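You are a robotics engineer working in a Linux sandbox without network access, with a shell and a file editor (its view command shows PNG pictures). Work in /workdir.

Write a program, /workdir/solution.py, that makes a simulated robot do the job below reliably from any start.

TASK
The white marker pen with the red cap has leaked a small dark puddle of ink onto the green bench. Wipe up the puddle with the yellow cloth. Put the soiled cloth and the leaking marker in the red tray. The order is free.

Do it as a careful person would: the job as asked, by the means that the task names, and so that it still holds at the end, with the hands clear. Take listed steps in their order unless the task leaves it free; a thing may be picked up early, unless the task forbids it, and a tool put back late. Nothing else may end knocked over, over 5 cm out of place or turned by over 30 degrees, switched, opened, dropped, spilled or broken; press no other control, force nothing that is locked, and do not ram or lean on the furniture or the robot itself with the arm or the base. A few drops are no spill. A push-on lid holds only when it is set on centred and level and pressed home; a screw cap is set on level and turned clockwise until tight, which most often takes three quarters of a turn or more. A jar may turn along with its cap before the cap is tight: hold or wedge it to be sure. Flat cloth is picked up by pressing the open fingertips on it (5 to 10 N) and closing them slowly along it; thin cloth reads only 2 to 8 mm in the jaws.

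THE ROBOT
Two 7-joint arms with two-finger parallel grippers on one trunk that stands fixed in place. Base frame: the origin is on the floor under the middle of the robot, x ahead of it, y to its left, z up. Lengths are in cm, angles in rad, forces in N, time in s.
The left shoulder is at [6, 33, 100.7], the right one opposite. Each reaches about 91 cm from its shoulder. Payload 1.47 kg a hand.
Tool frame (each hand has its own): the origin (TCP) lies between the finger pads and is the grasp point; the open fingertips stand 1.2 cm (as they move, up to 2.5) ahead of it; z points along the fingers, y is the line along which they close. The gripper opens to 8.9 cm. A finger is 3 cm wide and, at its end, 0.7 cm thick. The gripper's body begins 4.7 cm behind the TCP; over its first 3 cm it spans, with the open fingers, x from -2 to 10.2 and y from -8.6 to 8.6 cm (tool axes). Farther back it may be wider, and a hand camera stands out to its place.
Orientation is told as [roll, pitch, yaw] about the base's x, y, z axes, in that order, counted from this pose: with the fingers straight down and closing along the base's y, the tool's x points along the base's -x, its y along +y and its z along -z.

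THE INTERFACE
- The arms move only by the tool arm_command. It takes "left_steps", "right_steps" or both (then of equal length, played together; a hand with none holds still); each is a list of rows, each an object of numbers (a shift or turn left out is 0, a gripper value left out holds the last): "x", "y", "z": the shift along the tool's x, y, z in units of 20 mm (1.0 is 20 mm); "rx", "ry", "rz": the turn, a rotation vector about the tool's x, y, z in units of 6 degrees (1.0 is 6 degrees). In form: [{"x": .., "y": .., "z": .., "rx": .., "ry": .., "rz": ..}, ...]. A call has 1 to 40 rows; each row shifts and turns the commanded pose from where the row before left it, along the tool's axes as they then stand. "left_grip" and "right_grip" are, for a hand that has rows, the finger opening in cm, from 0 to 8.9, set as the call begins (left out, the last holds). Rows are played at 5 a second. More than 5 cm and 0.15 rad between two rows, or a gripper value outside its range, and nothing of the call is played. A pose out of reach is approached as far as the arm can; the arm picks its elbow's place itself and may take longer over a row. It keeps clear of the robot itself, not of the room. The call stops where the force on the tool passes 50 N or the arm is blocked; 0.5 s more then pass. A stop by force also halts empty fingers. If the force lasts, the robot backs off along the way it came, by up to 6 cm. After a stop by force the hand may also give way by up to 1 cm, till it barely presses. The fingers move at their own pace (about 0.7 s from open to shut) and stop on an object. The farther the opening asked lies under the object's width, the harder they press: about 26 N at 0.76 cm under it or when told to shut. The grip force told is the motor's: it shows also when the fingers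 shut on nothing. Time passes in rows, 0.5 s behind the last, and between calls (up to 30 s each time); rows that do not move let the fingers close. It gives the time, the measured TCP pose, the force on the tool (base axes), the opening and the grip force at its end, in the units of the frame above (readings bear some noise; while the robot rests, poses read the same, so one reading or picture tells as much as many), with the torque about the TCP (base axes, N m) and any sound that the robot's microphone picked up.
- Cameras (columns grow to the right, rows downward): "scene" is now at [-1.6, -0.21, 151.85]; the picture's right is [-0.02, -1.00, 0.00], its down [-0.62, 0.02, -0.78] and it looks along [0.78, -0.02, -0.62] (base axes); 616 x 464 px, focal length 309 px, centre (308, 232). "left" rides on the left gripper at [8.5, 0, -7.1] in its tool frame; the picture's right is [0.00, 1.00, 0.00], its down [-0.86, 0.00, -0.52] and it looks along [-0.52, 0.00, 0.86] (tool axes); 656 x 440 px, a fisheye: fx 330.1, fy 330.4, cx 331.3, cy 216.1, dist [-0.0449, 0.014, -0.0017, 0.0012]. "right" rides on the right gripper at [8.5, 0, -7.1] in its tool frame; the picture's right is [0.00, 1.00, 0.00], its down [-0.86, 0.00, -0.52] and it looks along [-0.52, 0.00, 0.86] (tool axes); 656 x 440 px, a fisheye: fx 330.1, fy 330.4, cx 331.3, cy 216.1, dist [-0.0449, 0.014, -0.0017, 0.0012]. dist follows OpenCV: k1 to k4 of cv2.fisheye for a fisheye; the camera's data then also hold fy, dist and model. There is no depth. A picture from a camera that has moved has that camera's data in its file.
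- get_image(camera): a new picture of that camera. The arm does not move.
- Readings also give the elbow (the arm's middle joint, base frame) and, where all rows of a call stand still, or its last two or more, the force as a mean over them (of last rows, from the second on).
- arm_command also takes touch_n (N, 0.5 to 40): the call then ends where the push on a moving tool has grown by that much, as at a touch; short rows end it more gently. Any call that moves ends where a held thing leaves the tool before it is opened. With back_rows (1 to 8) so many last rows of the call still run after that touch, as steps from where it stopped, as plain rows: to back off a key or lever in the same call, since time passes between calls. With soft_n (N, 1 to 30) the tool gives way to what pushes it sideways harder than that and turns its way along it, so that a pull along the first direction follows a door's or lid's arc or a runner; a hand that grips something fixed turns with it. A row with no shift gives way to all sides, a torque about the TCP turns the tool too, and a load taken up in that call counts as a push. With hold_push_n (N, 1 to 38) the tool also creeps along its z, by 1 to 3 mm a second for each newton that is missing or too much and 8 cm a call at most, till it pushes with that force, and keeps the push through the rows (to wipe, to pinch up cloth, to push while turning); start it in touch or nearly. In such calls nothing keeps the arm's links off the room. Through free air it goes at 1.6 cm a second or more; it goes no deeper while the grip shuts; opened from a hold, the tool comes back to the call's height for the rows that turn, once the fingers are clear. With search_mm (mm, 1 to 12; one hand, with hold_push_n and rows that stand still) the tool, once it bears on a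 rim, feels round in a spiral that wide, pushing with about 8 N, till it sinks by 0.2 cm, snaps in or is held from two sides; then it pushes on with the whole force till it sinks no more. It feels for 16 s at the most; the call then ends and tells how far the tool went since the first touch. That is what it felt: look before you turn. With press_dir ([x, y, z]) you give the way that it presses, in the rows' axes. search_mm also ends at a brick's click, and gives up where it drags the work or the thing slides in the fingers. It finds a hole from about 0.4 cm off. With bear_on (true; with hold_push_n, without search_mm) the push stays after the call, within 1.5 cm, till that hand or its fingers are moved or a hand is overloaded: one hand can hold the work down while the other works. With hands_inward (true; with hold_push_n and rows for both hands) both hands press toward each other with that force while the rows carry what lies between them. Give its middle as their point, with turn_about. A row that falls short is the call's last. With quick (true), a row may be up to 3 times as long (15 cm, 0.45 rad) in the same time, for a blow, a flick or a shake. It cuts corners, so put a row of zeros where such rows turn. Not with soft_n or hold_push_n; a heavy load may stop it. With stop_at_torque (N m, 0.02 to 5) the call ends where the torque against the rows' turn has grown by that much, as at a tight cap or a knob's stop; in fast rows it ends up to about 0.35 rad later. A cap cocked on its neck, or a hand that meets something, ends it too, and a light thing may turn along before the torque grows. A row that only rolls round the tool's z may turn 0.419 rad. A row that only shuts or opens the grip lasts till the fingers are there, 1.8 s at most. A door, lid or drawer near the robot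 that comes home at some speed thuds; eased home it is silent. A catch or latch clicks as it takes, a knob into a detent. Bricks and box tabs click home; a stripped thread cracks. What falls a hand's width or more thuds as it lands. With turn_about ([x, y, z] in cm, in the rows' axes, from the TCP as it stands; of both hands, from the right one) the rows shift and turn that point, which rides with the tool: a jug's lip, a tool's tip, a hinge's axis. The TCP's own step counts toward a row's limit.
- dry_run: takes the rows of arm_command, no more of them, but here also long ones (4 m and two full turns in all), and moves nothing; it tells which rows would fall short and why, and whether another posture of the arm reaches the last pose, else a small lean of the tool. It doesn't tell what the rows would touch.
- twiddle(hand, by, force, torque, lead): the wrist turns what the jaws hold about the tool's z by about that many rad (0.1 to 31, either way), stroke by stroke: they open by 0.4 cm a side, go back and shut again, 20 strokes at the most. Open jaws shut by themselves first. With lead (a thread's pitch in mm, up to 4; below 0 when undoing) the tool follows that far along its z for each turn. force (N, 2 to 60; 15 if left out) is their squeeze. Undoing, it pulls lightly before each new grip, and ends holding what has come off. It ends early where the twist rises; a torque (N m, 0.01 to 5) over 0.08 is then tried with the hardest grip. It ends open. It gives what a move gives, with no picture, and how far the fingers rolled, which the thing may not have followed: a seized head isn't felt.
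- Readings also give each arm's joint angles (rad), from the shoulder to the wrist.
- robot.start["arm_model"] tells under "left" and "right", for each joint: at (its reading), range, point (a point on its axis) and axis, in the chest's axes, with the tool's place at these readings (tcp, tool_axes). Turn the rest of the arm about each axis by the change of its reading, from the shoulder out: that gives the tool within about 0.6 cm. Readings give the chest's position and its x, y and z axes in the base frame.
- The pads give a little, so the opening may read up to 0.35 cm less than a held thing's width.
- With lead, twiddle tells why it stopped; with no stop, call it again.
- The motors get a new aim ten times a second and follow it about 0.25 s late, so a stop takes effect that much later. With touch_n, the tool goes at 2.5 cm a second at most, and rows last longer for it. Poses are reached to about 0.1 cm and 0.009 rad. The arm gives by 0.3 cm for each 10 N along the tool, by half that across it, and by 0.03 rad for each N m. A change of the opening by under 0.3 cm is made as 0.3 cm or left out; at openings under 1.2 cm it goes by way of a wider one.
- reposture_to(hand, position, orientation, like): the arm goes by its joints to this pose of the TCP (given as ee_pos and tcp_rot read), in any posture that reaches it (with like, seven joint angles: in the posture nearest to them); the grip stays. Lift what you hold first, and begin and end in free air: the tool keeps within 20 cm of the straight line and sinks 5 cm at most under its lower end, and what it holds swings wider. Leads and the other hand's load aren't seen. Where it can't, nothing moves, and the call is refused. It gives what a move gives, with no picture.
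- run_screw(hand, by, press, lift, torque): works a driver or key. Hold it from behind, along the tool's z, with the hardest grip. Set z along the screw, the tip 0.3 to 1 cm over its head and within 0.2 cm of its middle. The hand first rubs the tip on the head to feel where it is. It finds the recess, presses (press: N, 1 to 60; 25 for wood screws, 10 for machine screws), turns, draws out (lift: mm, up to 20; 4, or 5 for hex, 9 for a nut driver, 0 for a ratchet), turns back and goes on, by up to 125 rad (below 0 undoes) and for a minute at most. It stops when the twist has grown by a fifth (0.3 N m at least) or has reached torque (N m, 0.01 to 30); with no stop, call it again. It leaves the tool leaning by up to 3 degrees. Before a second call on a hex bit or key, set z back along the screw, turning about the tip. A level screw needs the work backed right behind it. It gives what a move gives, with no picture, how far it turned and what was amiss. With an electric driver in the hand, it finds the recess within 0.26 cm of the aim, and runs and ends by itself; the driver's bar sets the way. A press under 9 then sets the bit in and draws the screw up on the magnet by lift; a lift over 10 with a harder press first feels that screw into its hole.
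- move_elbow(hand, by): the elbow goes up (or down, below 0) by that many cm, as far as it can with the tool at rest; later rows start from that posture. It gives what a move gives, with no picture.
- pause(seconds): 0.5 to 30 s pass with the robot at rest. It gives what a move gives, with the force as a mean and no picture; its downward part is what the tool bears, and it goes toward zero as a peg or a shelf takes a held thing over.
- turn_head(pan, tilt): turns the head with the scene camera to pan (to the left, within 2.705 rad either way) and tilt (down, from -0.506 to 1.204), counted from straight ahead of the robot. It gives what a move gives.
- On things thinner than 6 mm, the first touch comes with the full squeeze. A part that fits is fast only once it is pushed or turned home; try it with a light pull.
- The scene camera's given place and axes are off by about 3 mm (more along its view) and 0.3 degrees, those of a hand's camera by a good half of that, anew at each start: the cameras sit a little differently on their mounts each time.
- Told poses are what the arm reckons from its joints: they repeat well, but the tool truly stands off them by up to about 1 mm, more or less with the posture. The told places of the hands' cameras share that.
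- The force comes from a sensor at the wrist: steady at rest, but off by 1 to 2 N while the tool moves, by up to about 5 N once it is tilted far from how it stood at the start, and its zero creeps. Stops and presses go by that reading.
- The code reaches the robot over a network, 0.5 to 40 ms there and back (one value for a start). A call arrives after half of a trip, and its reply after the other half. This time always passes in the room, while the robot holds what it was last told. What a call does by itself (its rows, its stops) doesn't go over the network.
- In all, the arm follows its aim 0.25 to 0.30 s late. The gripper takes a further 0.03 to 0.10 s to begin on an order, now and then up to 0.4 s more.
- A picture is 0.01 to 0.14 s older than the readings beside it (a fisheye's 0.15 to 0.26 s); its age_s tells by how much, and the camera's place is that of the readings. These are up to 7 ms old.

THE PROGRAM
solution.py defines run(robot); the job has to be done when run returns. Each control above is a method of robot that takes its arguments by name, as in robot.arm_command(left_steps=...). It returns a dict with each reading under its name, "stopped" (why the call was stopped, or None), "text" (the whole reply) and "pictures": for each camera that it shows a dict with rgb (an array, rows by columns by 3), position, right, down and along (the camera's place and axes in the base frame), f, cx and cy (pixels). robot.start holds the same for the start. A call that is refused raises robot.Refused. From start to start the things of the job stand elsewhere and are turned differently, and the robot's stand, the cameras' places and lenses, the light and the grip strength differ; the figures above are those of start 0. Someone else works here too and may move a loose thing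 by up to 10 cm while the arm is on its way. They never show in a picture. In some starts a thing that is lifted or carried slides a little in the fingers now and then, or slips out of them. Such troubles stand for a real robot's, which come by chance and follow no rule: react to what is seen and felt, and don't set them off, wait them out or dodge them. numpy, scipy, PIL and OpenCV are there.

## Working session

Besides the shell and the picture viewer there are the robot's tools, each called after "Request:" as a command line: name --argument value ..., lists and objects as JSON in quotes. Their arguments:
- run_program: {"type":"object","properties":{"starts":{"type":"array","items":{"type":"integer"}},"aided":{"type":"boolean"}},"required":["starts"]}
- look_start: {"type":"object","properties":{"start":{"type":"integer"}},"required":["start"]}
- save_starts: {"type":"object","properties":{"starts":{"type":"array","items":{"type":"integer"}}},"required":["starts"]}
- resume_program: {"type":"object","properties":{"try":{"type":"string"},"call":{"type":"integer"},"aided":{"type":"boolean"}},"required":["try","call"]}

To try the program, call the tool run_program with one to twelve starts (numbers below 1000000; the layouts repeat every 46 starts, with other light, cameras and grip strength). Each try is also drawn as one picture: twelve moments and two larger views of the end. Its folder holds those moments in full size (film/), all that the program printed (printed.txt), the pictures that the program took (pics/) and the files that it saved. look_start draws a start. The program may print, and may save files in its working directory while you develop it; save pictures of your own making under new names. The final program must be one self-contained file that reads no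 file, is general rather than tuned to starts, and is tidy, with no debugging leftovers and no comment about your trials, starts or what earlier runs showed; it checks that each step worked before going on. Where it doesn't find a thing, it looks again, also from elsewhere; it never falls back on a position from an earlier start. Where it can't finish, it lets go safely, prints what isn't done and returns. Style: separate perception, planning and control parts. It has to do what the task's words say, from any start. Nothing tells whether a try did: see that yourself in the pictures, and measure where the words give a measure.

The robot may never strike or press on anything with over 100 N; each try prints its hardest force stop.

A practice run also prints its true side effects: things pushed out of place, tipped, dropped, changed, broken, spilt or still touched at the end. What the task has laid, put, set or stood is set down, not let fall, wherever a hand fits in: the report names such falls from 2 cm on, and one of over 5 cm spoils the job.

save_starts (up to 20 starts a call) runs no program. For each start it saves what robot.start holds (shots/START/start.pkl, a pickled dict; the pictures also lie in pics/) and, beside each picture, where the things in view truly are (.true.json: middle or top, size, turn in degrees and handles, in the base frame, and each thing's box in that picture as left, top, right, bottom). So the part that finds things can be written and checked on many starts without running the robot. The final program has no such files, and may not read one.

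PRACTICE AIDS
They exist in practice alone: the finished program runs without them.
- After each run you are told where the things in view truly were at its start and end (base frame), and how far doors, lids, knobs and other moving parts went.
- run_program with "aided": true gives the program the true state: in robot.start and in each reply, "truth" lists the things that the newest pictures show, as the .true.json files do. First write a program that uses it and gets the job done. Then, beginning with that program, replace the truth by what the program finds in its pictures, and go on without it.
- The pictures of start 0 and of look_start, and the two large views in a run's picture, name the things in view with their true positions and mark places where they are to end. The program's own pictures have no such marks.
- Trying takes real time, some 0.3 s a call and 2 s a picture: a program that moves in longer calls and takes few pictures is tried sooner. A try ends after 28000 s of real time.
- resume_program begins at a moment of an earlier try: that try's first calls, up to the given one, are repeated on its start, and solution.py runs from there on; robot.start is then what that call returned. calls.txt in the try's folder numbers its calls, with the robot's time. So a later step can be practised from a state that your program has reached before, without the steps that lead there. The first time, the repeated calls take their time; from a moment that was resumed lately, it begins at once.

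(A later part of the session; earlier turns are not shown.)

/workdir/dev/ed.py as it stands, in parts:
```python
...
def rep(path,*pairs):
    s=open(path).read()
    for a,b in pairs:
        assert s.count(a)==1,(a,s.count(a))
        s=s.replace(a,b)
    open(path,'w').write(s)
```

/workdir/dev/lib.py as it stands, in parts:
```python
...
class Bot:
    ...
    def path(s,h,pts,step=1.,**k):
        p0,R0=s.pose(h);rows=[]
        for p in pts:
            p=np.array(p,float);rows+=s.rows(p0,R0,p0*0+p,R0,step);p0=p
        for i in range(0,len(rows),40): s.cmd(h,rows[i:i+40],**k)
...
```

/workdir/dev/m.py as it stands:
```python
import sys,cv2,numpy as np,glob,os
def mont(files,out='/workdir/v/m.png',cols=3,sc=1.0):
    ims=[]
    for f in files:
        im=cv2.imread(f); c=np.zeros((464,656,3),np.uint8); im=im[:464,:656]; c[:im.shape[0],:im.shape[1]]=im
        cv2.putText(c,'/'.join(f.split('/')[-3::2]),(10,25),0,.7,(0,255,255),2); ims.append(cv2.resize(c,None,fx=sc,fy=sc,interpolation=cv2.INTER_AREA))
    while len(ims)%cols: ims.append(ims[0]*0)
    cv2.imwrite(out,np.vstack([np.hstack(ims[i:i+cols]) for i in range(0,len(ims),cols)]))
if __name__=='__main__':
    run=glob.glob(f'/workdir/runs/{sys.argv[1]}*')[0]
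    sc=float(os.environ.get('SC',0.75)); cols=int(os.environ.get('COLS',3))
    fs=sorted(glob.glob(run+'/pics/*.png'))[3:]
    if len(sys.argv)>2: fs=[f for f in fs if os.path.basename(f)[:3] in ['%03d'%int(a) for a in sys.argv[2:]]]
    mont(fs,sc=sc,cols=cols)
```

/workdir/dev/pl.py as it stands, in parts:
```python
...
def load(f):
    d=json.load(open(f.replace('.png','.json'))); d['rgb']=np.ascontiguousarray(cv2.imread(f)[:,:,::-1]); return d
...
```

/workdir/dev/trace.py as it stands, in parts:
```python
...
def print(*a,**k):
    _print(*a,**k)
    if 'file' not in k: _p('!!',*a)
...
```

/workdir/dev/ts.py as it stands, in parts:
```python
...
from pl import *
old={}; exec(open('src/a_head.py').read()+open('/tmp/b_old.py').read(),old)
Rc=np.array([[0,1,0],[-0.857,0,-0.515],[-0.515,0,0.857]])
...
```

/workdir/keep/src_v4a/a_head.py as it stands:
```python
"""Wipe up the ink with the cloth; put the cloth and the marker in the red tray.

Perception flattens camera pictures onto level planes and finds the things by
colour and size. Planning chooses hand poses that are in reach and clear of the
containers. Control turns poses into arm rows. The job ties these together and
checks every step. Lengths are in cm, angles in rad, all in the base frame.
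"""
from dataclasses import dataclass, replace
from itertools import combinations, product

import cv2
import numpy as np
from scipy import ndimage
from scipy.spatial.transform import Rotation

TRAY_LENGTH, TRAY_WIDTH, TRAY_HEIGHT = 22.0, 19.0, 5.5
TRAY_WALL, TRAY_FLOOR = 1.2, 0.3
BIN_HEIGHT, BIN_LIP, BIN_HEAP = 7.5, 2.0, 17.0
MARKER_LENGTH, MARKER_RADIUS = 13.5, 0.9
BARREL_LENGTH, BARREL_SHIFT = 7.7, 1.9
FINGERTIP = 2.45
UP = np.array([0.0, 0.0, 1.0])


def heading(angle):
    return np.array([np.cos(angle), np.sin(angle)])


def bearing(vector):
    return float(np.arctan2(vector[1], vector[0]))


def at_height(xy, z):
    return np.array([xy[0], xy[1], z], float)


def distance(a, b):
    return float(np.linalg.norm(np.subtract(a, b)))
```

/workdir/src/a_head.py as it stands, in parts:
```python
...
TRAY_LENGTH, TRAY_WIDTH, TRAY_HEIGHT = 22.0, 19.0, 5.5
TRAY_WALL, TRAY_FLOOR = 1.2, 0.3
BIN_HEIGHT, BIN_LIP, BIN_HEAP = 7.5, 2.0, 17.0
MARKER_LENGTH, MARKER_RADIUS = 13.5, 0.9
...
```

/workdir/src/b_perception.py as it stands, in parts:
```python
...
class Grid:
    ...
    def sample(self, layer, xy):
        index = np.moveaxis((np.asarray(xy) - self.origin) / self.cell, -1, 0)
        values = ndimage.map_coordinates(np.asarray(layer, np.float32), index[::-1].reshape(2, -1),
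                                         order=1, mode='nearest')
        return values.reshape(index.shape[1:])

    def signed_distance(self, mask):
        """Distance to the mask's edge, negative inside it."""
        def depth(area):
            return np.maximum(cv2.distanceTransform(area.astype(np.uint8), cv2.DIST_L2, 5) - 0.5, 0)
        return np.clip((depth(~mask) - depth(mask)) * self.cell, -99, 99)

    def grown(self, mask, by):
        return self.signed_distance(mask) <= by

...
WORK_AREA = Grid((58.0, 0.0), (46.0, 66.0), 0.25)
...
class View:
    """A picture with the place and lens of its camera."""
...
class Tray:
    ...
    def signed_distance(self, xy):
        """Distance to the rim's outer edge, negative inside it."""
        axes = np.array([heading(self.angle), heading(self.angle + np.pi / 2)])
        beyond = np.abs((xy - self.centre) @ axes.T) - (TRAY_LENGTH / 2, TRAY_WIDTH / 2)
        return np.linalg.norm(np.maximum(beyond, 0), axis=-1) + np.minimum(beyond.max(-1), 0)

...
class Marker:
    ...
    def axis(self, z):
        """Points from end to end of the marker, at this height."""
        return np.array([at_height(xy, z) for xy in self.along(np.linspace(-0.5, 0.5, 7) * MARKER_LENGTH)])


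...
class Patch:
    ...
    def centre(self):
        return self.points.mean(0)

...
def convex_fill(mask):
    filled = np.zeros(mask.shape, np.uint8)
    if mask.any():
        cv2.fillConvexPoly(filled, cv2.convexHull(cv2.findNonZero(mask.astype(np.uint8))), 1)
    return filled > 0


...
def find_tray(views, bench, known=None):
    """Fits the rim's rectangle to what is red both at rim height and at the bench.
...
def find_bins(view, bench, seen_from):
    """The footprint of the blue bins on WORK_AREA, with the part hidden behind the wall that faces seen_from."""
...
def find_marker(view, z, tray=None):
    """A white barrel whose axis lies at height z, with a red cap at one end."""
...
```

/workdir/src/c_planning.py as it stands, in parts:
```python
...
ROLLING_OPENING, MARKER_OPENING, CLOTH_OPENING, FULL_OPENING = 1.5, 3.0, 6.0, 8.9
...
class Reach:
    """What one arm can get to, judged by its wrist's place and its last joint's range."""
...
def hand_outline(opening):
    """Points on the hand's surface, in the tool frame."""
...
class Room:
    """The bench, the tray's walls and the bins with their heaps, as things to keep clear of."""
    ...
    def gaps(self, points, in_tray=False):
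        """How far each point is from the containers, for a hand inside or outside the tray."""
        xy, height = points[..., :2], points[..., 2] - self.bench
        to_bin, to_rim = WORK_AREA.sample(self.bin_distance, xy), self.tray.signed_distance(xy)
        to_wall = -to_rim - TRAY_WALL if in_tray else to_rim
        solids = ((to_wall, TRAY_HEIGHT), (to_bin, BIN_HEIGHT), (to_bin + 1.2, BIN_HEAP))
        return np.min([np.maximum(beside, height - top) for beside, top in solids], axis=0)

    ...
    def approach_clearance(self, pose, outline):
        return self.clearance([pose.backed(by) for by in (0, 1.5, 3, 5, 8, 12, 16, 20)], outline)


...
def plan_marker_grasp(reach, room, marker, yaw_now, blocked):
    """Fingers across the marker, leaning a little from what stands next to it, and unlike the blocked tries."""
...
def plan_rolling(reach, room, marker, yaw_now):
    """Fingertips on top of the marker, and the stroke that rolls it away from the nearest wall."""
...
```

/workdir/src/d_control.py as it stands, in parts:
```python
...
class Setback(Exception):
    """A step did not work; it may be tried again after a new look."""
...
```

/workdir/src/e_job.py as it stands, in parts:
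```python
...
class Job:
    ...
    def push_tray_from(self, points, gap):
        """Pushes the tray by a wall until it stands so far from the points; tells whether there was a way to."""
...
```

```bash
cd /workdir && cat src/e_job.py
```

```text
# ----------------------------------------------------------------------- job

class Job:
    """The order of the steps, what is known of the bench, and the checks."""

    CRUISE = 21.0
    TRIES = 8
    WIPES = 4
    PUSHES = 6
    ROLLS = 6
    WIPING_ROOM = 4.0
    INK_LEFT = 0.03

    def __init__(self, robot):
        self.rig = Rig(robot)
        self.arms = [Arm(self.rig, side) for side in ('right', 'left')]
        self.worker, self.helper = self.arms
        self.bench = self.tray = self.puddle = self.ink = None
        self.marker_place = self.cloth_place = self.tray_home = None
        self.bins = np.zeros(WORK_AREA.shape, bool)
        self.views = []
        self.blocked = []
        self.cloth_hang = 0.0
        self.cloth_aim, self.tray_pushed = np.zeros(2), np.zeros(2)
        self.wipes = self.pushes = 0
        self.to_do = {'wiping up the puddle', 'putting the marker in the tray', 'putting the cloth in the tray'}

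    @property
    def room(self):
        return Room(self.bench, self.tray, self.bins)

    # Getting about and looking

    def travel(self, arm, target, opening=None):
        """Out to cruising height, across, and in to the target."""
        if not target:
            raise Setback(f'a place is out of the {arm.side} arm\'s reach')
        leaving, arriving = (arm.reach.drawn_in(pose.backed_to(self.bench + self.CRUISE))
                             for pose in (arm.pose, target))
        arm.move(leaving, slack=1.5)
        arm.move(arriving, opening=opening, slack=1.5)
        arm.move(target)

    def park(self, arm):
        parking = arm.reach.parking()
        if distance(arm.pose.position, parking.position) > 3:
            self.travel(arm, parking)
            arm.unwound = False

    def look_at(self, spot, arm=None):
        """A hand camera's view from above a spot on the bench."""
        arm = arm or self.worker
        if not arm.unwound:
            arm.unwind()
        self.travel(arm, plan_look(arm.reach, self.room, at_height(spot, self.bench), arm.yaw), opening=FULL_OPENING)
        return self.remember(arm.view())

    def remember(self, view):
        """Keeps the first and the newest few views of the bench."""
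        self.views.append(view)
        del self.views[4:-4]
        return view

    def looks_around(self, first):
        """Views of one place after another: the given one, then all along the bench."""
        if first is not None:
            yield self.look_at(first)
        for aside in (-8, 14, 34):
            yield self.look_at(self.tray.centre + (-16, aside))
        yield self.look_at(self.tray.centre)
        self.park(self.worker)
        yield self.remember(self.rig.head_view(at_height(self.tray.centre, self.bench)))
        yield self.look_at(self.tray.centre + (-14, 42), self.helper)
        self.park(self.helper)

    def search(self, name, finder, last_place):
        """A thing and the view that shows it."""
        for view in self.looks_around(last_place):
            thing = finder(view)
            if thing:
                self.park(self.helper)
                return thing, view
        raise Setback(f'the {name} is nowhere to be seen')

    def see_tray(self, *views):
        """Takes the tray's place from these views if they show it; tells how far it was off."""
        tray = find_tray(views, self.bench, self.tray)
        if not tray:
            return None
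        shift = distance(tray.centre, self.tray.centre)
        self.tray = tray
        return shift

    def look_into_tray(self):
        for _ in range(3):
            view = self.look_at(self.tray.centre)
            shift = self.see_tray(view)
            if shift is None:
                self.see_tray(self.rig.head_view(at_height(self.tray.centre, self.bench)))
            elif shift < 4:
                return view
        raise Setback('the tray is not to be seen')

    def see_marker(self, view):
        return find_marker(view, self.bench + MARKER_RADIUS, self.tray)

    def see_cloth(self, view):
        return find_cloth(view, self.bench + 0.3)

    def bench_maps(self, with_puddle=True):
        """Distances on WORK_AREA to anything but bare bench, and to small loose things."""
        loose = find_loose_things(self.views, self.bench)
        taken = ~find_bare_bench(self.views, self.bench) | loose
        if not with_puddle:
            dry = ~WORK_AREA.grown(self.puddle.mask(WORK_AREA), 2.0)
            loose, taken = loose & dry, taken & dry
        taken |= self.tray.signed_distance(WORK_AREA.xy) < 0
        return WORK_AREA.signed_distance(taken), WORK_AREA.signed_distance(loose)

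    def free_spot(self, arms, near, room_needed):
        return plan_free_spot([arm.reach for arm in arms], self.room, self.bench_maps()[0], near, room_needed)

    # Survey

    def first_views(self):
        """The start's pictures, then those from other directions of head and hands."""
        yield [View(picture) for picture in self.rig.robot.start['pictures'].values()]
        for ahead, aside in product((62.0, 40.0), (0.0, 20.0, -20.0)):
            for arm in self.arms:
                place = at_height((ahead - 16, aside + 24 * arm.reach.outward), arm.reach.shoulder[2] + 12)
                arm.move(arm.reach.aim(place, 0.0, arm.reach.easy_yaw(place)))
            scene = self.rig.head_view(np.array([ahead, aside, self.worker.reach.shoulder[2] - 25]))
            yield [scene] + [arm.view() for arm in self.arms]

    def survey(self):
        for views in self.first_views():
            bench = find_bench_height(views)
            tray = bench and find_tray(views, bench)
            if tray:
                break
        else:
            raise Setback('the bench with the tray and the cloth is not to be seen')
        self.bench, self.tray, self.views = bench, tray, views
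        self.worker, self.helper = sorted(self.arms, key=lambda arm: distance(arm.reach.shoulder[:2], tray.centre))
        self.park(self.helper)
        self.feel_bench()
        views = sorted(self.views, key=lambda view: view.position[2])
        marker = next(filter(None, map(self.see_marker, views)), None)
        cloth = max(filter(None, map(self.see_cloth, views)), key=lambda patch: patch.area, default=None)
        self.marker_place = marker and marker.centre
        self.cloth_place = cloth and cloth.centre
        self.tray = find_tray(views, self.bench) or tray
        self.tray_home = self.tray.centre

    def feel_bench(self):
        """Sharpens the bench's height with a light touch on a bare spot before the tray."""
        arm = self.worker
        place = self.tray.centre - 16 * heading(arm.reach.bearing_of(self.tray.centre))
        view = self.look_at(place)
        self.bins = find_bins(view, self.bench, self.tray.centre)
        bare_distance = WORK_AREA.signed_distance(~find_bare_bench([view], self.bench))
        spot = plan_free_spot([arm.reach], self.room, bare_distance, place, 5.5)
        if spot is None:
            return
        pose = arm.reach.aim(at_height(spot, self.bench), FINGERTIP, arm.reach.easy_yaw(spot))
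        self.travel(arm, pose.shifted(4 * UP), opening=MARKER_OPENING)
        arm.feel(pose.shifted(-2 * UP), speed=0.3)
        felt = arm.pose.carry(hand_outline(MARKER_OPENING))[:, 2].min()
        if abs(felt - self.bench) < 1.5:
            self.bench = felt

    def locate_puddle(self):
        """Finds the puddle in two views, and takes its outline from above."""
        rough = find_puddle(self.views, self.bench)
        for view in self.looks_around(rough and rough.centre):
            rough = find_puddle(self.views, self.bench)
            if rough:
                self.park(self.helper)
                if distance(self.worker.pose.tip[:2], rough.centre) > 8:
                    view = self.look_at(rough.centre)
                blots = [Patch(WORK_AREA.xy[blob], WORK_AREA.cell) for blob in find_blots(view, self.bench)]
                self.puddle = next((blot for blot in blots if distance(blot.centre, rough.centre) < 2), rough)
                self.ink = self.puddle
                return
        raise Setback('the puddle is nowhere to be seen')

    # The tray

    def push_tray_from(self, points, gap):
        """Pushes the tray by a wall until it stands so far from the points; tells whether there was a way to."""
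        arm, before = self.worker, self.tray.centre
        homes = (self.tray_home, before - self.tray_pushed)
        push = plan_tray_push(arm.reach, self.room, points, gap, homes, self.bench_maps()[1], arm.yaw)
        self.pushes += 1
        if not push or self.pushes > self.PUSHES:
            return False
        first, last = push
        self.travel(arm, first.backed(5), opening=FULL_OPENING)
        if arm.feel(first) > 0.5:
            raise Setback('the hand met something beside the tray')
        arm.feel(last, force=12)
        arm.move(arm.pose.towards(first, 0.4), speed=1.0)
        self.look_into_tray()
        self.tray_pushed += self.tray.centre - before
        return True

    # The marker

    def stow_marker(self):
        marker, view = self.search('marker', self.see_marker, self.marker_place)
        self.marker_place = marker.centre
        self.see_tray(view)
        if not self.marker_is_in_tray(marker):
            self.lay_marker_in_tray(self.pick_up_marker(view))
        marker = self.see_marker(self.look_into_tray())
        if not marker or not self.marker_is_in_tray(marker):
            raise Setback('the marker is not seen in the tray')
        self.marker_place = marker.centre
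        self.to_do.discard('putting the marker in the tray')

    def marker_is_in_tray(self, marker):
        barrel_ends = marker.along(np.array([-0.5, 0.5]) * BARREL_LENGTH)
        return self.tray.signed_distance(barrel_ends).max() < -1

    def approach_to(self, marker):
        """A grasp if there is room for one; else the tray has to give way, or the marker be rolled off the wall."""
        arm = self.worker
        grasp = plan_marker_grasp(arm.reach, self.room, marker, arm.yaw, self.blocked)
        if grasp:
            return grasp
        points = marker.axis(self.bench)[:, :2]
        gap = self.tray.signed_distance(points).min()
        if -TRAY_WALL < gap < 5.0 and self.push_tray_from(points, gap + 1.9):
            raise Setback('the tray stood too near the marker')
        rolling = plan_rolling(arm.reach, self.room, marker, arm.yaw)
        if not rolling:
            raise Setback('no clear way to the marker')
        return rolling

    def line_up_on_marker(self, view):
        """Plans the approach anew from nearer by until the marker is seen to lie as planned."""
        arm = self.worker
        approach = marker = None
        if distance(arm.pose.tip[:2], self.marker_place) > 8:
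            view = self.look_at(self.marker_place)
        self.bins |= find_bins(view, self.bench, self.tray.centre)
        for _ in range(6):
            planned_for, marker = marker, self.see_marker(view)
            if not marker:
                raise Setback('the marker is no longer where it was')
            self.marker_place = marker.centre
            tray_shift = self.see_tray(view) or 0.0
            if approach and np.abs(marker.axis(0) - planned_for.axis(0)).max() < 0.9 and tray_shift < 1:
                sideways = heading(marker.angle + np.pi / 2)
                offset = (approach.pose.tip[:2] - marker.centre) @ heading(marker.angle)
                error = (marker.along(offset) - planned_for.along(offset)) @ sideways
                return replace(approach, pose=approach.pose.shifted(at_height(error * sideways, 0.0))), marker
            approach = self.approach_to(marker)
            standoff = approach.pose.backed(STANDOFF)
            self.travel(arm, standoff, opening=approach.opening)
            view = arm.view()
            if not self.see_marker(view):
                view = self.look_at(self.marker_place)
                self.travel(arm, standoff, opening=approach.opening)
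        raise Setback('the marker does not lie still')

    def come_down(self, pose):
        """Lowers the fingertips until they touch what the pose has them on."""
        arm = self.worker
        arm.move(pose.backed(8))
        if arm.feel(pose.backed(1.0)) > 0.5 or arm.feel(pose.backed(-1.0), speed=0.2) > 1.5:
            self.blocked.append(pose)
            raise Setback('the hand met something on its way to the marker')

    def pick_up_marker(self, view):
        """Lifts the marker, after rolling it off a wall if need be; gives its axis in the tool frame."""
        arm = self.worker
        for _ in range(self.ROLLS):
            approach, marker = self.line_up_on_marker(view)
            self.come_down(approach.pose)
            if approach.stroke is None:
                break
            arm.slide([arm.pose.tip[:2] + approach.stroke], push=4, speed=0.3)
            view = self.look_at(self.marker_place)
        else:
            raise Setback('the marker does not come away from the wall')
        held = (marker.axis(self.room.floor_under(marker.centre) + MARKER_RADIUS) - arm.pose.position) @ arm.pose.axes
        arm.set_opening(0.0)
        arm.grasp('marker', 1.2)
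        held = self.measure_hold(held * (1, 0, 1), arm.view())
        arm.move(arm.pose.backed(6), speed=1.5, slack=1.0)
        return held

    def measure_hold(self, held, view):
        shift = find_marker_shift(view, self.worker.pose.carry(held[[0, -1]]))
        return held + shift * (held[-1] - held[0]) / MARKER_LENGTH

    def lay_marker_in_tray(self, held):
        arm = self.worker
        for _ in range(5):
            placing = plan_marker_placing(arm.reach, self.room, held, arm.yaw)
            if not placing:
                raise Setback('no clear way to lay the marker in the tray')
            for pose in plan_low_route(arm.reach, self.room, arm.pose, placing, held):
                arm.move(pose, speed=2.0, slack=0.8)
            self.marker_place = placing.carry(held).mean(0)[:2]
            view = arm.view()
            planned_for, held = held, self.measure_hold(held, view)
            tray_shift = self.see_tray(view, self.rig.view('scene')) or 0.0
            if tray_shift + distance(held[0], planned_for[0]) < 1.1 and arm.feel(placing) < 2.0:
                break
        else:
            raise Setback('the marker does not get down to the floor of the tray')
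        arm.release(MARKER_OPENING)
        arm.move(arm.pose.backed(10), speed=2.0, slack=1.5)

    # The cloth

    @property
    def must_wipe(self):
        return bool(self.ink) and self.wipes < self.WIPES

    @property
    def tray_is_in_the_way(self):
        return (self.must_wipe and self.pushes < self.PUSHES
                and self.tray.signed_distance(self.puddle.centre) < self.WIPING_ROOM)

    def use_and_stow_cloth(self):
        while self.tray_is_in_the_way:
            self.push_tray_from(self.puddle.centre, self.WIPING_ROOM + 0.6)
        cloth, view = self.search('cloth', self.see_cloth, self.cloth_place)
        self.cloth_place = cloth.centre
        if self.must_wipe or not self.cloth_is_in_tray(view):
            self.fetch_cloth(cloth)
            if self.must_wipe:
                self.wipe()
            self.lay_cloth_in_tray()
        view = self.look_into_tray()
        cloth = self.see_cloth(view)
        if not cloth:
            raise Setback('the cloth is not seen in the tray')
        self.cloth_place = cloth.centre
        if not self.cloth_is_in_tray(view):
            self.cloth_aim = np.clip(self.tray.centre - cloth.centre, -2.5, 2.5)
            raise Setback('the cloth hangs out of the tray')
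        self.to_do.discard('putting the cloth in the tray')

    def cloth_is_in_tray(self, view):
        cloth = find_cloth(view, self.bench + TRAY_HEIGHT)
        return bool(cloth) and np.mean(self.tray.signed_distance(cloth.points) < 0.0) > 0.98

    def fetch_cloth(self, cloth):
        """Leaves the cloth hanging from the worker's hand; the helper brings it nearer if need be."""
        if plan_pinch(self.worker.reach, self.room, cloth, self.bench_maps()[1], self.worker.yaw):
            self.pick_up_cloth(self.worker, cloth)
            return
        arm = self.helper
        spot = self.free_spot(self.arms, cloth.centre, 9.0)
        if spot is None:
            raise Setback('no place to pass the cloth from hand to hand')
        self.park(self.worker)
        arm.unwind()
        self.pick_up_cloth(arm, cloth)
        self.land_cloth(arm, arm.reach.aim(at_height(spot, self.bench), FINGERTIP, arm.yaw))
        arm.release(CLOTH_OPENING)
        self.park(arm)
        self.pick_up_cloth(self.worker, self.search('cloth', self.see_cloth, spot)[0])

    def pick_up_cloth(self, arm, cloth):
        loose_distance = self.bench_maps()[1]
        for _ in range(5):
            pinch = plan_pinch(arm.reach, self.room, cloth, loose_distance, arm.yaw)
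            if not pinch:
                raise Setback('no clear pinch on the cloth')
            self.travel(arm, pinch.backed(17), opening=CLOTH_OPENING)
            planned_for, cloth = cloth, self.see_cloth(arm.view())
            if not cloth:
                raise Setback('the cloth is no longer where it was')
            self.cloth_place = cloth.centre
            if distance(cloth.centre, planned_for.centre) < 1.5:
                break
        arm.move(pinch.backed(4.5))
        if arm.feel(pinch.shifted(-1.2 * UP)) > 4.5:
            raise Setback('the hand met something on its way to the cloth')
        arm.play([{}] * 4, push=7)
        for opening in np.arange(CLOTH_OPENING - 1, -0.5, -1.0):
            arm.set_opening(opening, push=7)
        arm.grasp('cloth', 0.08)
        lay_flat = cloth.area > 280
        self.cloth_hang = np.linalg.norm(cloth.points - pinch.tip[:2], axis=1).max() if lay_flat else 17.0
        self.dangle(arm, arm.pose)

    def dangle(self, arm, pose):
        """Takes the cloth to above the pose, where it hangs clear of the tray's rim."""
        tip = at_height(pose.tip, self.bench + TRAY_HEIGHT + self.cloth_hang + 1.0)
        arm.move(arm.reach.aim(tip, FINGERTIP, pose.yaw, np.linalg.norm(pose.lean)), speed=2.5, slack=1.5)

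    def land_cloth(self, arm, pose):
        """Carries the hanging cloth over the pose and lowers it until the fingers bear on it."""
        if not pose:
            raise Setback('no clear place to set the cloth down')
        self.dangle(arm, pose)
        self.cloth_place = pose.tip[:2]
        arm.move(pose.shifted((TRAY_HEIGHT + 2) * UP), speed=2.0, slack=1.0)
        if arm.feel(pose.shifted(-0.5 * UP)) > 3.5:
            raise Setback('the cloth met something above the bench')

    def line_up_on_puddle(self):
        """Takes the hanging cloth to above the run-up, and gives that pose."""
        arm = self.worker
        for _ in range(3):
            maps = self.bench_maps(with_puddle=False)
            run_up = plan_run_up(arm.reach, self.room, self.puddle.centre, *maps, arm.yaw)
            if not run_up:
                break
            self.dangle(arm, run_up)
            tray_shift = self.see_tray(arm.view(), self.rig.view('scene')) or 0.0
            if self.tray_is_in_the_way:
                raise Setback('the tray has come to stand too near the puddle')
            if tray_shift < 1.5:
                return run_up
        raise Setback('no clear way to slide the cloth over the puddle')

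    def wipe(self):
        """Slides the cloth over the ink from beside it, and looks, until none is left."""
        arm = self.worker
        run_up = self.line_up_on_puddle()
        while self.must_wipe:
            self.land_cloth(arm, run_up)
            arm.slide(plan_strokes(run_up.tip[:2], self.ink.centre, self.tray), push=6)
            self.wipes += 1
            self.dangle(arm, arm.pose)
            self.dangle(arm, run_up)
            self.check_ink(arm.view())

    def check_ink(self, view):
        ink = find_ink(view, self.bench, self.puddle)
        if ink is not None:
            self.ink = ink if ink.area > self.INK_LEFT else None
        if not self.ink:
            self.to_do.discard('wiping up the puddle')

    def lay_cloth_in_tray(self):
        arm = self.worker
        for _ in range(4):
            aside = np.zeros(2)
            if self.marker_place is not None and self.tray.signed_distance(self.marker_place) < 0:
                aside = 0.25 * (self.tray.centre - self.marker_place)
            placing = plan_cloth_placing(arm.reach, self.room, self.tray.centre + aside + self.cloth_aim, arm.yaw)
            if not placing:
                raise Setback('no clear way to lay the cloth in the tray')
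            self.dangle(arm, placing)
            self.cloth_place = self.tray.centre
            if (self.see_tray(arm.view(), self.rig.view('scene')) or 0.0) < 1.2:
                break
        arm.move(placing.shifted(5 * UP), speed=1.5, slack=1.0)
        arm.feel(placing)
        arm.release(5.0)
        arm.move(arm.pose.backed(12), speed=1.5, slack=1.5)

    # Recovery and the whole

    def free_hands(self):
        """Sets down whatever a hand still holds, and draws the hands up clear of the bench."""
        for arm in self.arms:
            if arm.load:
                self.set_down(arm)
            pose = arm.pose
            if self.bench and pose.position[2] < self.bench + self.CRUISE - 3:
                clear = arm.reach.drawn_in(pose.backed_to(self.bench + self.CRUISE))
                arm.play(*arm.rows_through([clear], 1.5), opening=max(arm.gap, MARKER_OPENING))
        if self.bench:
            self.park(self.helper)

    def set_down(self, arm):
        name, pose = arm.load, arm.pose
        spot = self.free_spot([arm], pose.tip[:2], 8.0)
        try:
            if spot is not None:
                over = arm.reach.drawn_in(pose.backed_to(self.bench + self.CRUISE))
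                arm.move(over, speed=2.0, slack=1.5)
                arm.move(arm.reach.aim(at_height(spot, over.tip[2]), FINGERTIP, arm.reach.easy_yaw(spot)), speed=2.0)
        except Setback as setback:
            print(f'while setting the {name} down: {setback}')
        arm.load = None
        pose = arm.pose
        arm.feel(pose.shifted(UP * (self.bench - pose.tip[2])))
        arm.release(MARKER_OPENING + 1)
        setattr(self, f'{name}_place', arm.pose.tip[:2])

    def persist(self, step):
        """Tries a step until it works; tells whether it did."""
        for _ in range(self.TRIES):
            try:
                step()
                return True
            except Setback as setback:
                print(f'{step.__name__}: {setback}')
                self.free_hands()
        return False

    def check_the_end(self):
        """Looks again at what may have changed, or stayed hidden, while the cloth was handled."""
        marker = self.see_marker(self.views[-1])
        if marker and not self.marker_is_in_tray(marker):
            self.marker_place = marker.centre
            self.to_do.add('putting the marker in the tray')
            self.persist(self.stow_marker)
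        if self.ink:
            self.check_ink(self.look_at(self.puddle.centre))

    def run(self):
        try:
            if self.persist(self.survey):
                for step in (self.stow_marker, self.locate_puddle, self.use_and_stow_cloth, self.check_the_end):
                    self.persist(step)
        except Setback as setback:
            print(f'stopped: {setback}')
        print('not done: ' + ', '.join(sorted(self.to_do)) if self.to_do else 'done')


def run(robot):
    Job(robot).run()
```

```bash
cd /workdir && cat dev/mc.py dev/pl.py dev/hook_marker.py dev/build.sh dev/which.py | cut -c1-200; ls; ls tries 2>/dev/null | tail -20
```

```text
import sys,json,pickle,glob,time
sys.path.insert(0,'.')
import numpy as np
exec(''.join(open(f).read() for f in sorted(glob.glob('src/[a-e]_*.py'))))
rng=np.random.default_rng(int(sys.argv[1]))
out=[]
for n in range(int(sys.argv[2])):
    s=rng.integers(34)
    st=pickle.load(open(f'shots/{s}/start.pkl','rb'))
    things={}
    for f in glob.glob(f'shots/{s}/pics/*.true.json'):
        for t in json.load(open(f))['things']: things[t['name']]=t
    if 'marker pen' not in things: continue
    t=things['reject tray']; m=things['marker pen']
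    tray=Tray(np.array(t['centre'][:2]),np.radians(t['yaw']))
    # layout offset: stand differs by up to 5 cm; round to the nominal tray place
    off=np.round((tray.centre-(75,-17))/5)*5 if abs(t['yaw'])<1 else None
    if off is None: continue
    xy=WORK_AREA.xy-off
    bins=(xy[...,0]>55)&(xy[...,0]<81)&(xy[...,1]<-39.9)&(xy[...,1]>-55)
    room=Room(76.0,tray,bins); reach=Reach('right',st)
    while True:
        mk=Marker(np.array(m['centre'][:2])+rng.uniform(4,10)*heading(rng.uniform(0,7)),np.radians(m['yaw']+rng.uniform(-20,20)))
        p=mk.axis(0)[:,:2]
        gt,gb=tray.signed_distance(p).min(),WORK_AREA.sample(room.bin_distance,p).min()
        if gt>1.2 and gb>1.2 and (p-off)[:,0].min()>50: break
    t0=time.time()
    g=plan_marker_grasp(reach,room,mk,-0.3,[])
    res='ok'
    if not g:
        res='NONE'
        for by in (2,4):
            for d in ((0,1),(1,0)):
                if res=='NONE' and plan_marker_grasp(reach,Room(76.0,Tray(tray.centre+by*np.array(d),tray.angle),bins),mk,-0.3,[]): res=f'push {by} {d}'
        print(s,(mk.centre-off).round(1),round(np.degrees(mk.angle)),'tray %.1f bin %.1f'%(gt,gb),res,flush=True)
    out.append(res)
import collections; print(collections.Counter(out))
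import glob,json,numpy as np,cv2
def load(f):
    d=json.load(open(f.replace('.png','.json'))); d['rgb']=np.ascontiguousarray(cv2.imread(f)[:,:,::-1]); return d
exec(''.join(open(f).read() for f in sorted(glob.glob('/workdir/src/[a-e]_*.py'))))


# ---- dev hook: first put the marker hard by a wall
_stow=Job.stow_marker
CASES=[('front',0.6,90),('tray',0.6,0),('alley',2.4,0),('bin',2.2,0),('bin',1.3,0),('tray',1.5,0)]
def _truth(self):
    l=self.rig.robot.get_image(camera='right')
    _p('TRUTH',[(t['name'],t.get('centre'),t.get('yaw')) for t in l.get('truth',[]) if 'marker' in t['name'] or 'tray' in t['name']])
def _hooked(self):
    if not getattr(self,'_did',False):
        self._did=True
        arm=self.worker
        wall,gap,deg=CASES[START_OF(self)%6]
        _p('HOOK',wall,gap)
        for _ in range(3):
            try:
                marker,view=self.search('marker',self.see_marker,self.marker_place); self.marker_place=marker.centre
                held=self.pick_up_marker(view); break
            except Setback: self.free_hands()
        room=self.room
        def place(g):
            if wall=='bin': c=self.tray.centre+(-14,-10); d=np.array([0,-1.]); f=lambda p:WORK_AREA.sample(room.bin_distance,p)
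            elif wall=='tray': c=self.tray.centre+(-5,-17); d=np.array([0,1.]); f=self.tray.signed_distance
            elif wall=='alley': c=self.tray.centre+(-1,-17); d=np.array([0,1.]); f=self.tray.signed_distance
            else: c=self.tray.centre+(-20,-1); d=np.array([1.,0]); f=self.tray.signed_distance
            m=Marker(c,np.radians(deg))
            while f(m.along(np.linspace(-6.7,6.7,5))).min()>g: m=Marker(m.centre+0.05*d,m.angle)
            return m,d
        g0=6.8 if wall=='bin' else 5.8
        m,d=place(g0)
        pose=min(filter(None,(arm.reach.aim(at_height(m.centre,self.bench+.15),FINGERTIP,m.angle+f) for f in (0,np.pi))),key=lambda p:abs(p.yaw-arm.yaw))
        mid=pose.carry(held).mean(0)[:2]
        pose=pose.shifted(at_height(((m.centre-mid)@heading(m.angle))*heading(m.angle),0.0))
        self.travel(arm,pose.backed(5)); arm.feel(pose); arm.release(3.0); arm.move(arm.pose.backed(18),slack=1)
        # push it with the fingers' narrow edges, the camera away from the bin
        yaw=bearing(d) if wall!='alley' and wall!='tray' else bearing(-d)
        if wall=='bin': yaw=bearing(d)
        if wall=='front': yaw=0.0
        first=arm.reach.aim(at_height(m.centre-3.3*d,self.bench+0.35),FINGERTIP,yaw)
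        self.travel(arm,first.backed(12),opening=5.0); arm.feel(first)
        arm.feel(first.shifted(at_height((3.3-2.2+g0-gap)*d,0)),speed=0.06,force=3)
        arm.move(arm.pose.shifted(at_height(-0.6*d,0)),speed=0.2,slack=0.2)
        arm.move(arm.pose.backed(5),slack=1)
        m,_=place(gap)
        self.marker_place=m.centre
        self.look_at(m.centre); _truth(self)
        _p('HOOK END')
    return _stow(self)
_hooked.__name__='stow_marker'
Job.stow_marker=_hooked
def _run(self):
    if self.persist(self.survey): self.persist(self.stow_marker)
Job.run=_run
#!/bin/bash
cd /workdir; cat src/[a-e]_*.py "$@" > solution.py; python3 -m py_compile solution.py && echo built


_POS={0: [35.32, -16.91, 112.35], 1: [39.68, -23.85, 106.0], 2: [36.44, -14.32, 109.31], 3: [39.41, -24.2, 110.39], 4: [42.04, -26.57, 112.23], 5: [37.45, -27.2, 110.2], 6: [37.82, -26.67, 111.61], 7:
def START_OF(self):
    p=self.rig.robot.start['right_ee_pos']
    return min(_POS,key=lambda s:distance(_POS[s],p))
__pycache__
dev
keep
pics
runs
shots
solution.py
src
start0
v
```

```bash
cd /workdir && cat dev/ed.py && cat > dev/sweep_bin.py <<'EOF'
import sys,json,pickle,glob,time
sys.path.insert(0,'.')
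import numpy as np
exec(''.join(open(f).read() for f in sorted(glob.glob('src/[a-e]_*.py'))))
from multiprocessing import Pool
st=pickle.load(open('shots/0/start.pkl','rb'))
xy=WORK_AREA.xy
bins=(xy[...,0]>55)&(xy[...,0]<81)&(xy[...,1]<-39.9)&(xy[...,1]>-55)
reach=Reach('right',st)
def case(a):
    trayang,x,deg,g=a
    tray=Tray(np.array([75.,-17.]),np.radians(trayang))
    ang=np.radians(deg)
    mk=Marker(np.array([x,-39.9+g+6.75*abs(np.sin(ang))]),ang)
    for by in (0,2,4):
        room=Room(76.0,Tray(tray.centre+(0,by),tray.angle),bins)
        if plan_marker_grasp(reach,room,mk,-0.3,[]): return f'G{by}   '
        r=plan_rolling(reach,room,mk,-0.3)
        if r: return 'R%d/%+.1f'%(by,room.approach_clearance(r.pose,hand_outline(ROLLING_OPENING)))
    return '--     '
gs=(-1.0,-0.5,0,0.5,1,1.5,2,3,4)
with Pool() as p:
  for trayang in (0,87):
    for deg in (0,10,25):
      for x in (56,62,68,74):
        print(trayang,deg,x,' '.join('%-8s'%r for r in p.map(case,[(trayang,x,deg,g) for g in gs])),flush=True)
EOF
nproc; time python3 dev/sweep_bin.py
```

```text
def edit(path, pairs):
    s=open(path).read()
    for a,b,new in pairs:
        i=s.index(a); j=s.index(b,i+1) if b else len(s)
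        s=s[:i]+new+s[j:]
    open(path,'w').write(s)
def rep(path,*pairs):
    s=open(path).read()
    for a,b in pairs:
        assert s.count(a)==1,(a,s.count(a))
        s=s.replace(a,b)
    open(path,'w').write(s)
2
0 0 56 G0       G0       G0       G0       G0       G0       G0       G0       G0      
0 0 62 --       --       R0/-0.3  R0/+0.2  R0/+0.5  R0/+0.5  R0/+0.7  G0       G0      
0 0 68 --       --       R2/-0.4  R0/-0.2  R0/+0.3  R0/+0.5  R0/+0.7  G0       G0      
0 0 74 --       --       R2/-0.4  R0/-0.2  R0/+0.3  R0/+0.5  R0/+0.7  G0       G0      
0 10 56 G0       G0       G0       G0       G0       G0       G0       G0       G0      
0 10 62 R0/-0.2  R0/+0.2  R0/+0.5  R0/+0.5  G0       G0       G0       G0       G0      
0 10 68 R2/-0.4  R0/-0.2  R0/+0.3  R0/+0.7  R0/+0.6  G0       G0       G0       G0      
0 10 74 R2/-0.4  R0/-0.2  R0/+0.3  R0/+0.7  R0/+0.6  G0       G0       G0       G0      
0 25 56 G0       G0       G0       G0       G0       G0       G0       G0       G0      
0 25 62 G0       G0       G0       G0       G0       G0       G0       G0       G0      
0 25 68 G0       G0       G0       G0       G0       G0       G0       G0       G0      
0 25 74 G0       G0       G0       G0       G0       G0       G0       G0       G0      
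87 0 56 G0       G0       G0       G0       G0       G0       G0       G0       G0      
87 0 62 --       --       R0/-0.3  R0/+0.2  R0/+0.5  R0/+0.6  R0/+0.7  G0       G0      
87 0 68 --       --       R4/-0.3  R0/-0.2  R0/+0.3  R0/+0.5  R0/+0.7  G0       G0      
87 0 74 --       --       R4/-0.4  R0/-0.2  R0/+0.3  R0/+0.5  R0/+0.7  G0       R0/+2.2 
87 10 56 G0       G0       G0       G0       G0       G0       G0       G0       G0      
87 10 62 R0/-0.1  R0/+0.3  R0/+0.5  R0/+0.5  R0/+0.6  G0       G0       G0       G0      
87 10 68 R4/-0.4  R0/-0.2  R0/+0.3  R0/+0.7  R0/+0.6  R0/+1.1  G0       G0       G0      
87 10 74 R4/-0.4  R0/-0.2  R0/+0.3  R0/+0.7  R0/+0.6  R0/+1.1  R0/+1.4  R0/+2.1  G0      
87 25 56 G0       G0       G0       G0       G0       G0       G0       G0       G0      
87 25 62 G0       G0       G0       G0       G0       G0       G0       G0       G0      
87 25 68 R0/+0.5  G0       G0       G0       G0       G0       G0       G0       G0      
87 25 74 R0/+0.5  R0/+0.5  G0       G0       G0       G0       G0       G0       G0      
real	0m48.190s
user	1m29.214s
sys	0m0.231s
```

```bash
cd /workdir && ls runs | tail -30; ls runs/021_start47 runs/021_start47/pics | head -60; grep -v "^\s*$" runs/021_start47/printed.txt | cut -c1-220 | head -60
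```

```text
015_start4
015_start7
015_start9
016_start10
016_start11
016_start13
016_start6
016_start8
016_start9
017_start24
017_start25
017_start26
017_start27
017_start28
017_start29
017_start30
017_start31
018_start10
018_start15
018_start22
018_start3
019_start23
019_start32
019_start33
019_start5
020_start15
021_start47
021_start48
021_start60
021_start78
runs/021_start47:
calls.txt
film
film.png
ink0.png
pics
printed.txt
solution.py
trace.txt

runs/021_start47/pics:
000_left.json
000_left.png
000_right.json
000_right.png
000_scene.json
000_scene.png
005_right.json
005_right.png
013_right.json
013_right.png
016_right.json
016_right.png
020_right.json
020_right.png
031_right.json
031_right.png
033_right.json
033_right.png
036_right.json
036_right.png
038_right.json
038_right.png
041_right.json
041_right.png
043_right.json
043_right.png
046_right.json
046_right.png
048_right.json
048_right.png
050_right.json
050_right.png
053_right.json
053_right.png
055_right.json
055_right.png
058_right.json
058_right.png
060_right.json
060_right.png
064_right.json
064_right.png
066_right.json
066_right.png
069_right.json
069_right.png
071_right.json
071_right.png
073_right.json
stow_marker: the right hand missed the marker
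stow_marker: no clear way to the marker
stow_marker: no clear way to the marker
stow_marker: no clear way to the marker
stow_marker: no clear way to the marker
stow_marker: no clear way to the marker
stow_marker: no clear way to the marker
stow_marker: no clear way to the marker
stow_marker: no clear way to the marker
stow_marker: no clear way to the marker
stow_marker: no clear way to the marker
stow_marker: no clear way to the marker
stow_marker: no clear way to the marker
stow_marker: no clear way to the marker
stow_marker: no clear way to the marker
stow_marker: no clear way to the marker
not done: putting the marker in the tray
```

```bash
cd /workdir && cat > dev/t47.py <<'EOF'
import sys; sys.path.insert(0,'dev')
from pl import *
import pickle
st=pickle.load(open('shots/1/start.pkl','rb')); reach=Reach('right',st)
V=lambda n: View(load(f'runs/021_start47/pics/{n}.png'))
views=[V('000_scene'),V('000_left'),V('000_right'),V('005_right')]
tray=find_tray(views,76.0); print(tray)
bins=np.zeros(WORK_AREA.shape,bool)
def edge(b):
    return [ (round(float(WORK_AREA.xy[b&(abs(WORK_AREA.xy[...,0]-x)<0.2)][:,1].max()),2) if (b&(abs(WORK_AREA.xy[...,0]-x)<0.2)).any() else None) for x in (54,56,58,62,66,70,74,78)]
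for n in ('005','013','016','020','031','033','036','038','041'):
    v=V(n+'_right'); b=find_bins(v,76.0,tray.centre); bins|=b
    m=find_marker(v,76.9,tray)
    print(n,v.position.round(1),edge(b),m and (m.centre.round(2),round(np.degrees(m.angle))))
    if m: last=m
room=Room(76.0,tray,bins)
print(WORK_AREA.sample(room.bin_distance,last.axis(0)[:,:2]).round(2), tray.signed_distance(last.axis(0)[:,:2]).round(1))
print(plan_rolling(reach,room,last,-0.3))
EOF
python3 dev/t47.py
```

```text
Tray(centre=array([ 70.29015163, -16.6411883 ]), angle=np.float64(0.0))
005 [ 45.2 -17.7 108.4] [-39.75, -39.75, -39.5, -39.5, -39.5, -39.5, -39.5, None] (array([ 64.85, -34.16]), -174)
013 [ 46.  -22.6 107.2] [-40.0, -40.0, -39.75, -39.75, -39.75, -39.75, -39.75, None] (array([ 64.75, -34.42]), -174)
016 [ 57.4 -30.  107.1] [-39.5, -39.5, -39.25, -39.25, -39.25, -39.25, -39.25, None] (array([ 64.63, -33.85]), -174)
020 [ 80.6 -28.8  97.2] [None, None, None, -40.0, -40.0, -40.0, -40.0, None] (array([ 64.67, -34.56]), -172)
031 [ 62.9 -23.8 107.2] [-40.5, -40.25, -40.25, -40.0, -40.0, -40.0, None, None] None
033 [ 62.8  -1.7 107.1] [-40.5, -40.25, -40.25, None, None, None, None, None] None
036 [ 60.9  16.4 107.5] [None, None, None, None, None, None, None, None] None
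038 [ 77.6 -15.9 107.4] [-40.25, -40.25, -40.25, -40.0, -40.0, -40.0, -40.0, None] (array([ 68.18, -39.16]), -175)
041 [ 76.6 -38.3 107.2] [-40.0, -39.75, -39.75, -39.75, -39.75, -41.25, -46.5, None] (array([ 68.12, -38.8 ]), -177)
[ 0.73  0.59  0.46  0.32  0.19  0.05 -0.09] [12.3 12.4 12.5 12.7 12.8 12.9 13.1]
Approach(pose=Pose(position=array([ 68.01922241, -37.09699811,  79.84275819]), yaw=-1.5105273366925707, lean=array([ 0.02102511, -0.34843208])), opening=1.5, stroke=array([-0.04673302,  0.77446835]))
```

```bash
cd /workdir && cat > /tmp/e1.py <<'EOF'
import sys; sys.path.insert(0,'dev')
from ed import *
rep('src/a_head.py',("BIN_HEIGHT, BIN_LIP, BIN_HEAP = 7.5, 2.0, 17.0","BIN_HEIGHT, BIN_LIP, BIN_HEAP = 7.5, 2.0, 17.0"))
rep('src/c_planning.py',("""        solids = ((to_wall, TRAY_HEIGHT), (to_bin, BIN_HEIGHT), (to_bin + 1.2, BIN_HEAP))
""","""        undercut = 0.8 * BIN_LIP * np.clip(1.1 - 1.2 * height / BIN_HEIGHT, 0.0, 1.0)
        solids = ((to_wall, TRAY_HEIGHT), (to_bin + undercut, BIN_HEIGHT), (to_bin + BIN_LIP * 0.6 + undercut, BIN_HEAP))
"""))
EOF
python3 /tmp/e1.py; time python3 dev/sweep_bin.py
```

```text
0 0 56 G0       G0       G0       G0       G0       G0       G0       G0       G0      
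0 0 62 R0/-0.1  R0/+0.3  R0/+0.5  R0/+0.5  R0/+0.9  R0/+1.3  G0       G0       G0      
0 0 68 R0/-0.3  R0/+0.1  R0/+0.2  R0/+0.5  R0/+0.5  R0/+0.6  R0/+1.1  G0       G0      
0 0 74 R0/-0.3  R0/+0.1  R0/+0.2  R0/+0.5  R0/+0.5  R0/+0.6  R0/+1.1  G0       G0      
0 10 56 G0       G0       G0       G0       G0       G0       G0       G0       G0      
0 10 62 R0/+0.5  R0/+0.6  R0/+0.9  R0/+1.4  G0       G0       G0       G0       G0      
0 10 68 R0/+0.3  R0/+0.4  R0/+0.5  R0/+0.5  G0       G0       G0       G0       G0      
0 10 74 R0/+0.3  R0/+0.4  R0/+0.5  R0/+0.5  R0/+1.0  G0       G0       G0       G0      
0 25 56 G0       G0       G0       G0       G0       G0       G0       G0       G0      
0 25 62 G0       G0       G0       G0       G0       G0       G0       G0       G0      
0 25 68 G0       G0       G0       G0       G0       G0       G0       G0       G0      
0 25 74 G0       G0       G0       G0       G0       G0       G0       G0       G0      
87 0 56 G0       G0       G0       G0       G0       G0       G0       G0       G0      
87 0 62 R0/-0.1  R0/+0.4  R0/+0.5  R0/+0.5  R0/+1.0  R0/+1.3  G0       G0       G0      
87 0 68 R2/-0.2  R0/+0.0  R0/+0.2  R0/+0.5  R0/+0.5  R0/+0.6  R0/+1.1  G0       G0      
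87 0 74 R2/-0.2  R0/+0.0  R0/+0.2  R0/+0.5  R0/+0.5  R0/+0.6  R0/+1.1  G0       R0/+2.2 
87 10 56 G0       G0       G0       G0       G0       G0       G0       G0       G0      
87 10 62 R0/+0.5  R0/+0.6  R0/+0.9  R0/+1.4  G0       G0       G0       G0       G0      
87 10 68 R0/+0.3  R0/+0.4  R0/+0.5  R0/+0.5  R0/+1.0  G0       G0       G0       G0      
87 10 74 R0/+0.3  R0/+0.4  R0/+0.5  R0/+0.5  R0/+1.0  R0/+1.4  R0/+1.4  R0/+2.1  G0      
87 25 56 G0       G0       G0       G0       G0       G0       G0       G0       G0      
87 25 62 G0       G0       G0       G0       G0       G0       G0       G0       G0      
87 25 68 G0       G0       G0       G0       G0       G0       G0       G0       G0      
87 25 74 G0       G0       G0       G0       G0       G0       G0       G0       G0      
real	0m37.569s
user	1m10.345s
sys	0m0.088s
```

```bash
cd /workdir && cat > /tmp/e2.py <<'EOF'
import sys; sys.path.insert(0,'dev')
from ed import *
rep('src/c_planning.py',("""        solids = ((to_wall, TRAY_HEIGHT), (to_bin + undercut, BIN_HEIGHT), (to_bin + BIN_LIP * 0.6 + undercut, BIN_HEAP))
""","""        solids = ((to_wall, TRAY_HEIGHT), (to_bin + undercut, BIN_HEIGHT), (to_bin + undercut + 1.2, BIN_HEAP))
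"""))
rep('src/e_job.py',("""        points = marker.axis(self.bench)[:, :2]
        gap = self.tray.signed_distance(points).min()
        if -TRAY_WALL < gap < 5.0 and self.push_tray_from(points, gap + 1.9):
            raise Setback('the tray stood too near the marker')
        rolling = plan_rolling(arm.reach, self.room, marker, arm.yaw)
""","""        rolling = plan_rolling(arm.reach, self.room, marker, arm.yaw)
        points = marker.axis(self.bench)[:, :2]
        gap = self.tray.signed_distance(points).min()
        if -TRAY_WALL < gap < (5.0 if rolling else 16.0) and self.push_tray_from(points, gap + 1.9):
            raise Setback('the tray stood too near the marker')
"""),
("""        self.bins |= find_bins(view, self.bench, self.tray.centre)
""","""        self.see_bins(view)
"""),
("""        self.bins = find_bins(view, self.bench, self.tray.centre)
""","""        self.see_bins(view)
"""),
("""    def look_into_tray(self):
""","""    def see_bins(self, view):
        \"\"\"Takes the bins' outline from this view as far as it shows them.\"\"\"
        seen = find_bins(view, self.bench, self.tray.centre)
        self.bins = convex_fill(seen | self.bins & ~WORK_AREA.grown(seen, 1.0))

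    def look_into_tray(self):
"""))
EOF
python3 /tmp/e2.py; SC=1 COLS=2 python3 dev/m.py 021_start47 031 038 041 020
```

```text
(no output)
```

View /workdir/v/m.png

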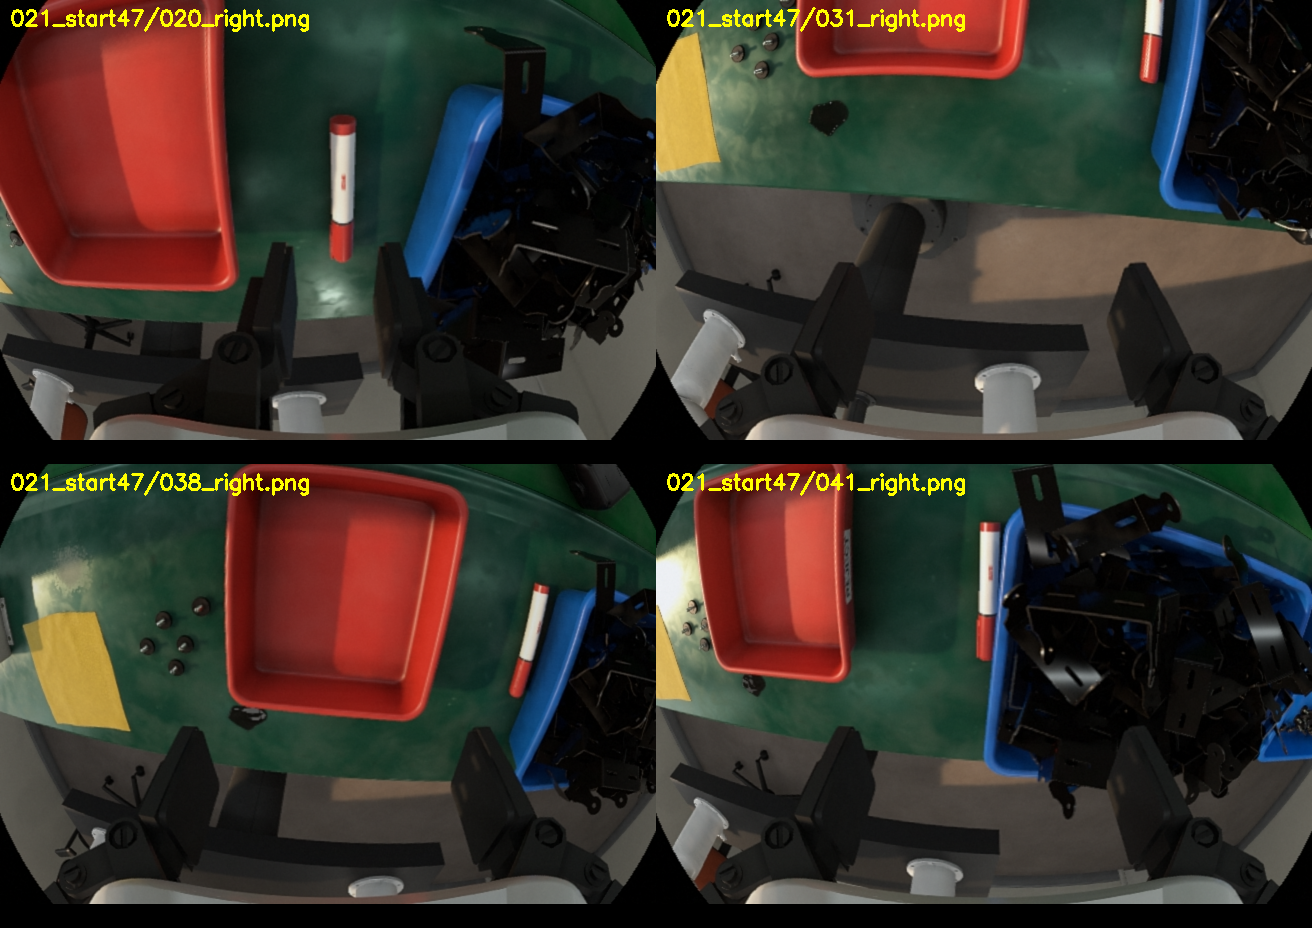

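```bash
cd /workdir && dev/build.sh dev/trace.py && cat dev/hook_search.py | head -30
```

```text
built


# ---- dev hook: the searches
_fv=Job.first_views
def _fv2(self):
    g=_fv(self)
    for _ in range({32:1,1:1,14:4}.get(START_OF(self),0)): next(g)
    yield from g
Job.first_views=_fv2
_search=Job.search
def _s2(self,name,finder,last):
    n=[0]; skip={32:5,1:0,14:6,2:6}.get(START_OF(self),0)
    def f(v):
        n[0]+=1; r=finder(v); _p('SEARCH',name,n[0],r is not None)
        return r if n[0]>skip or getattr(self,'_'+name,0) else None
    try: return _search(self,name,f,last if skip else None)
    finally: setattr(self,'_'+name,1)
Job.search=_s2
```

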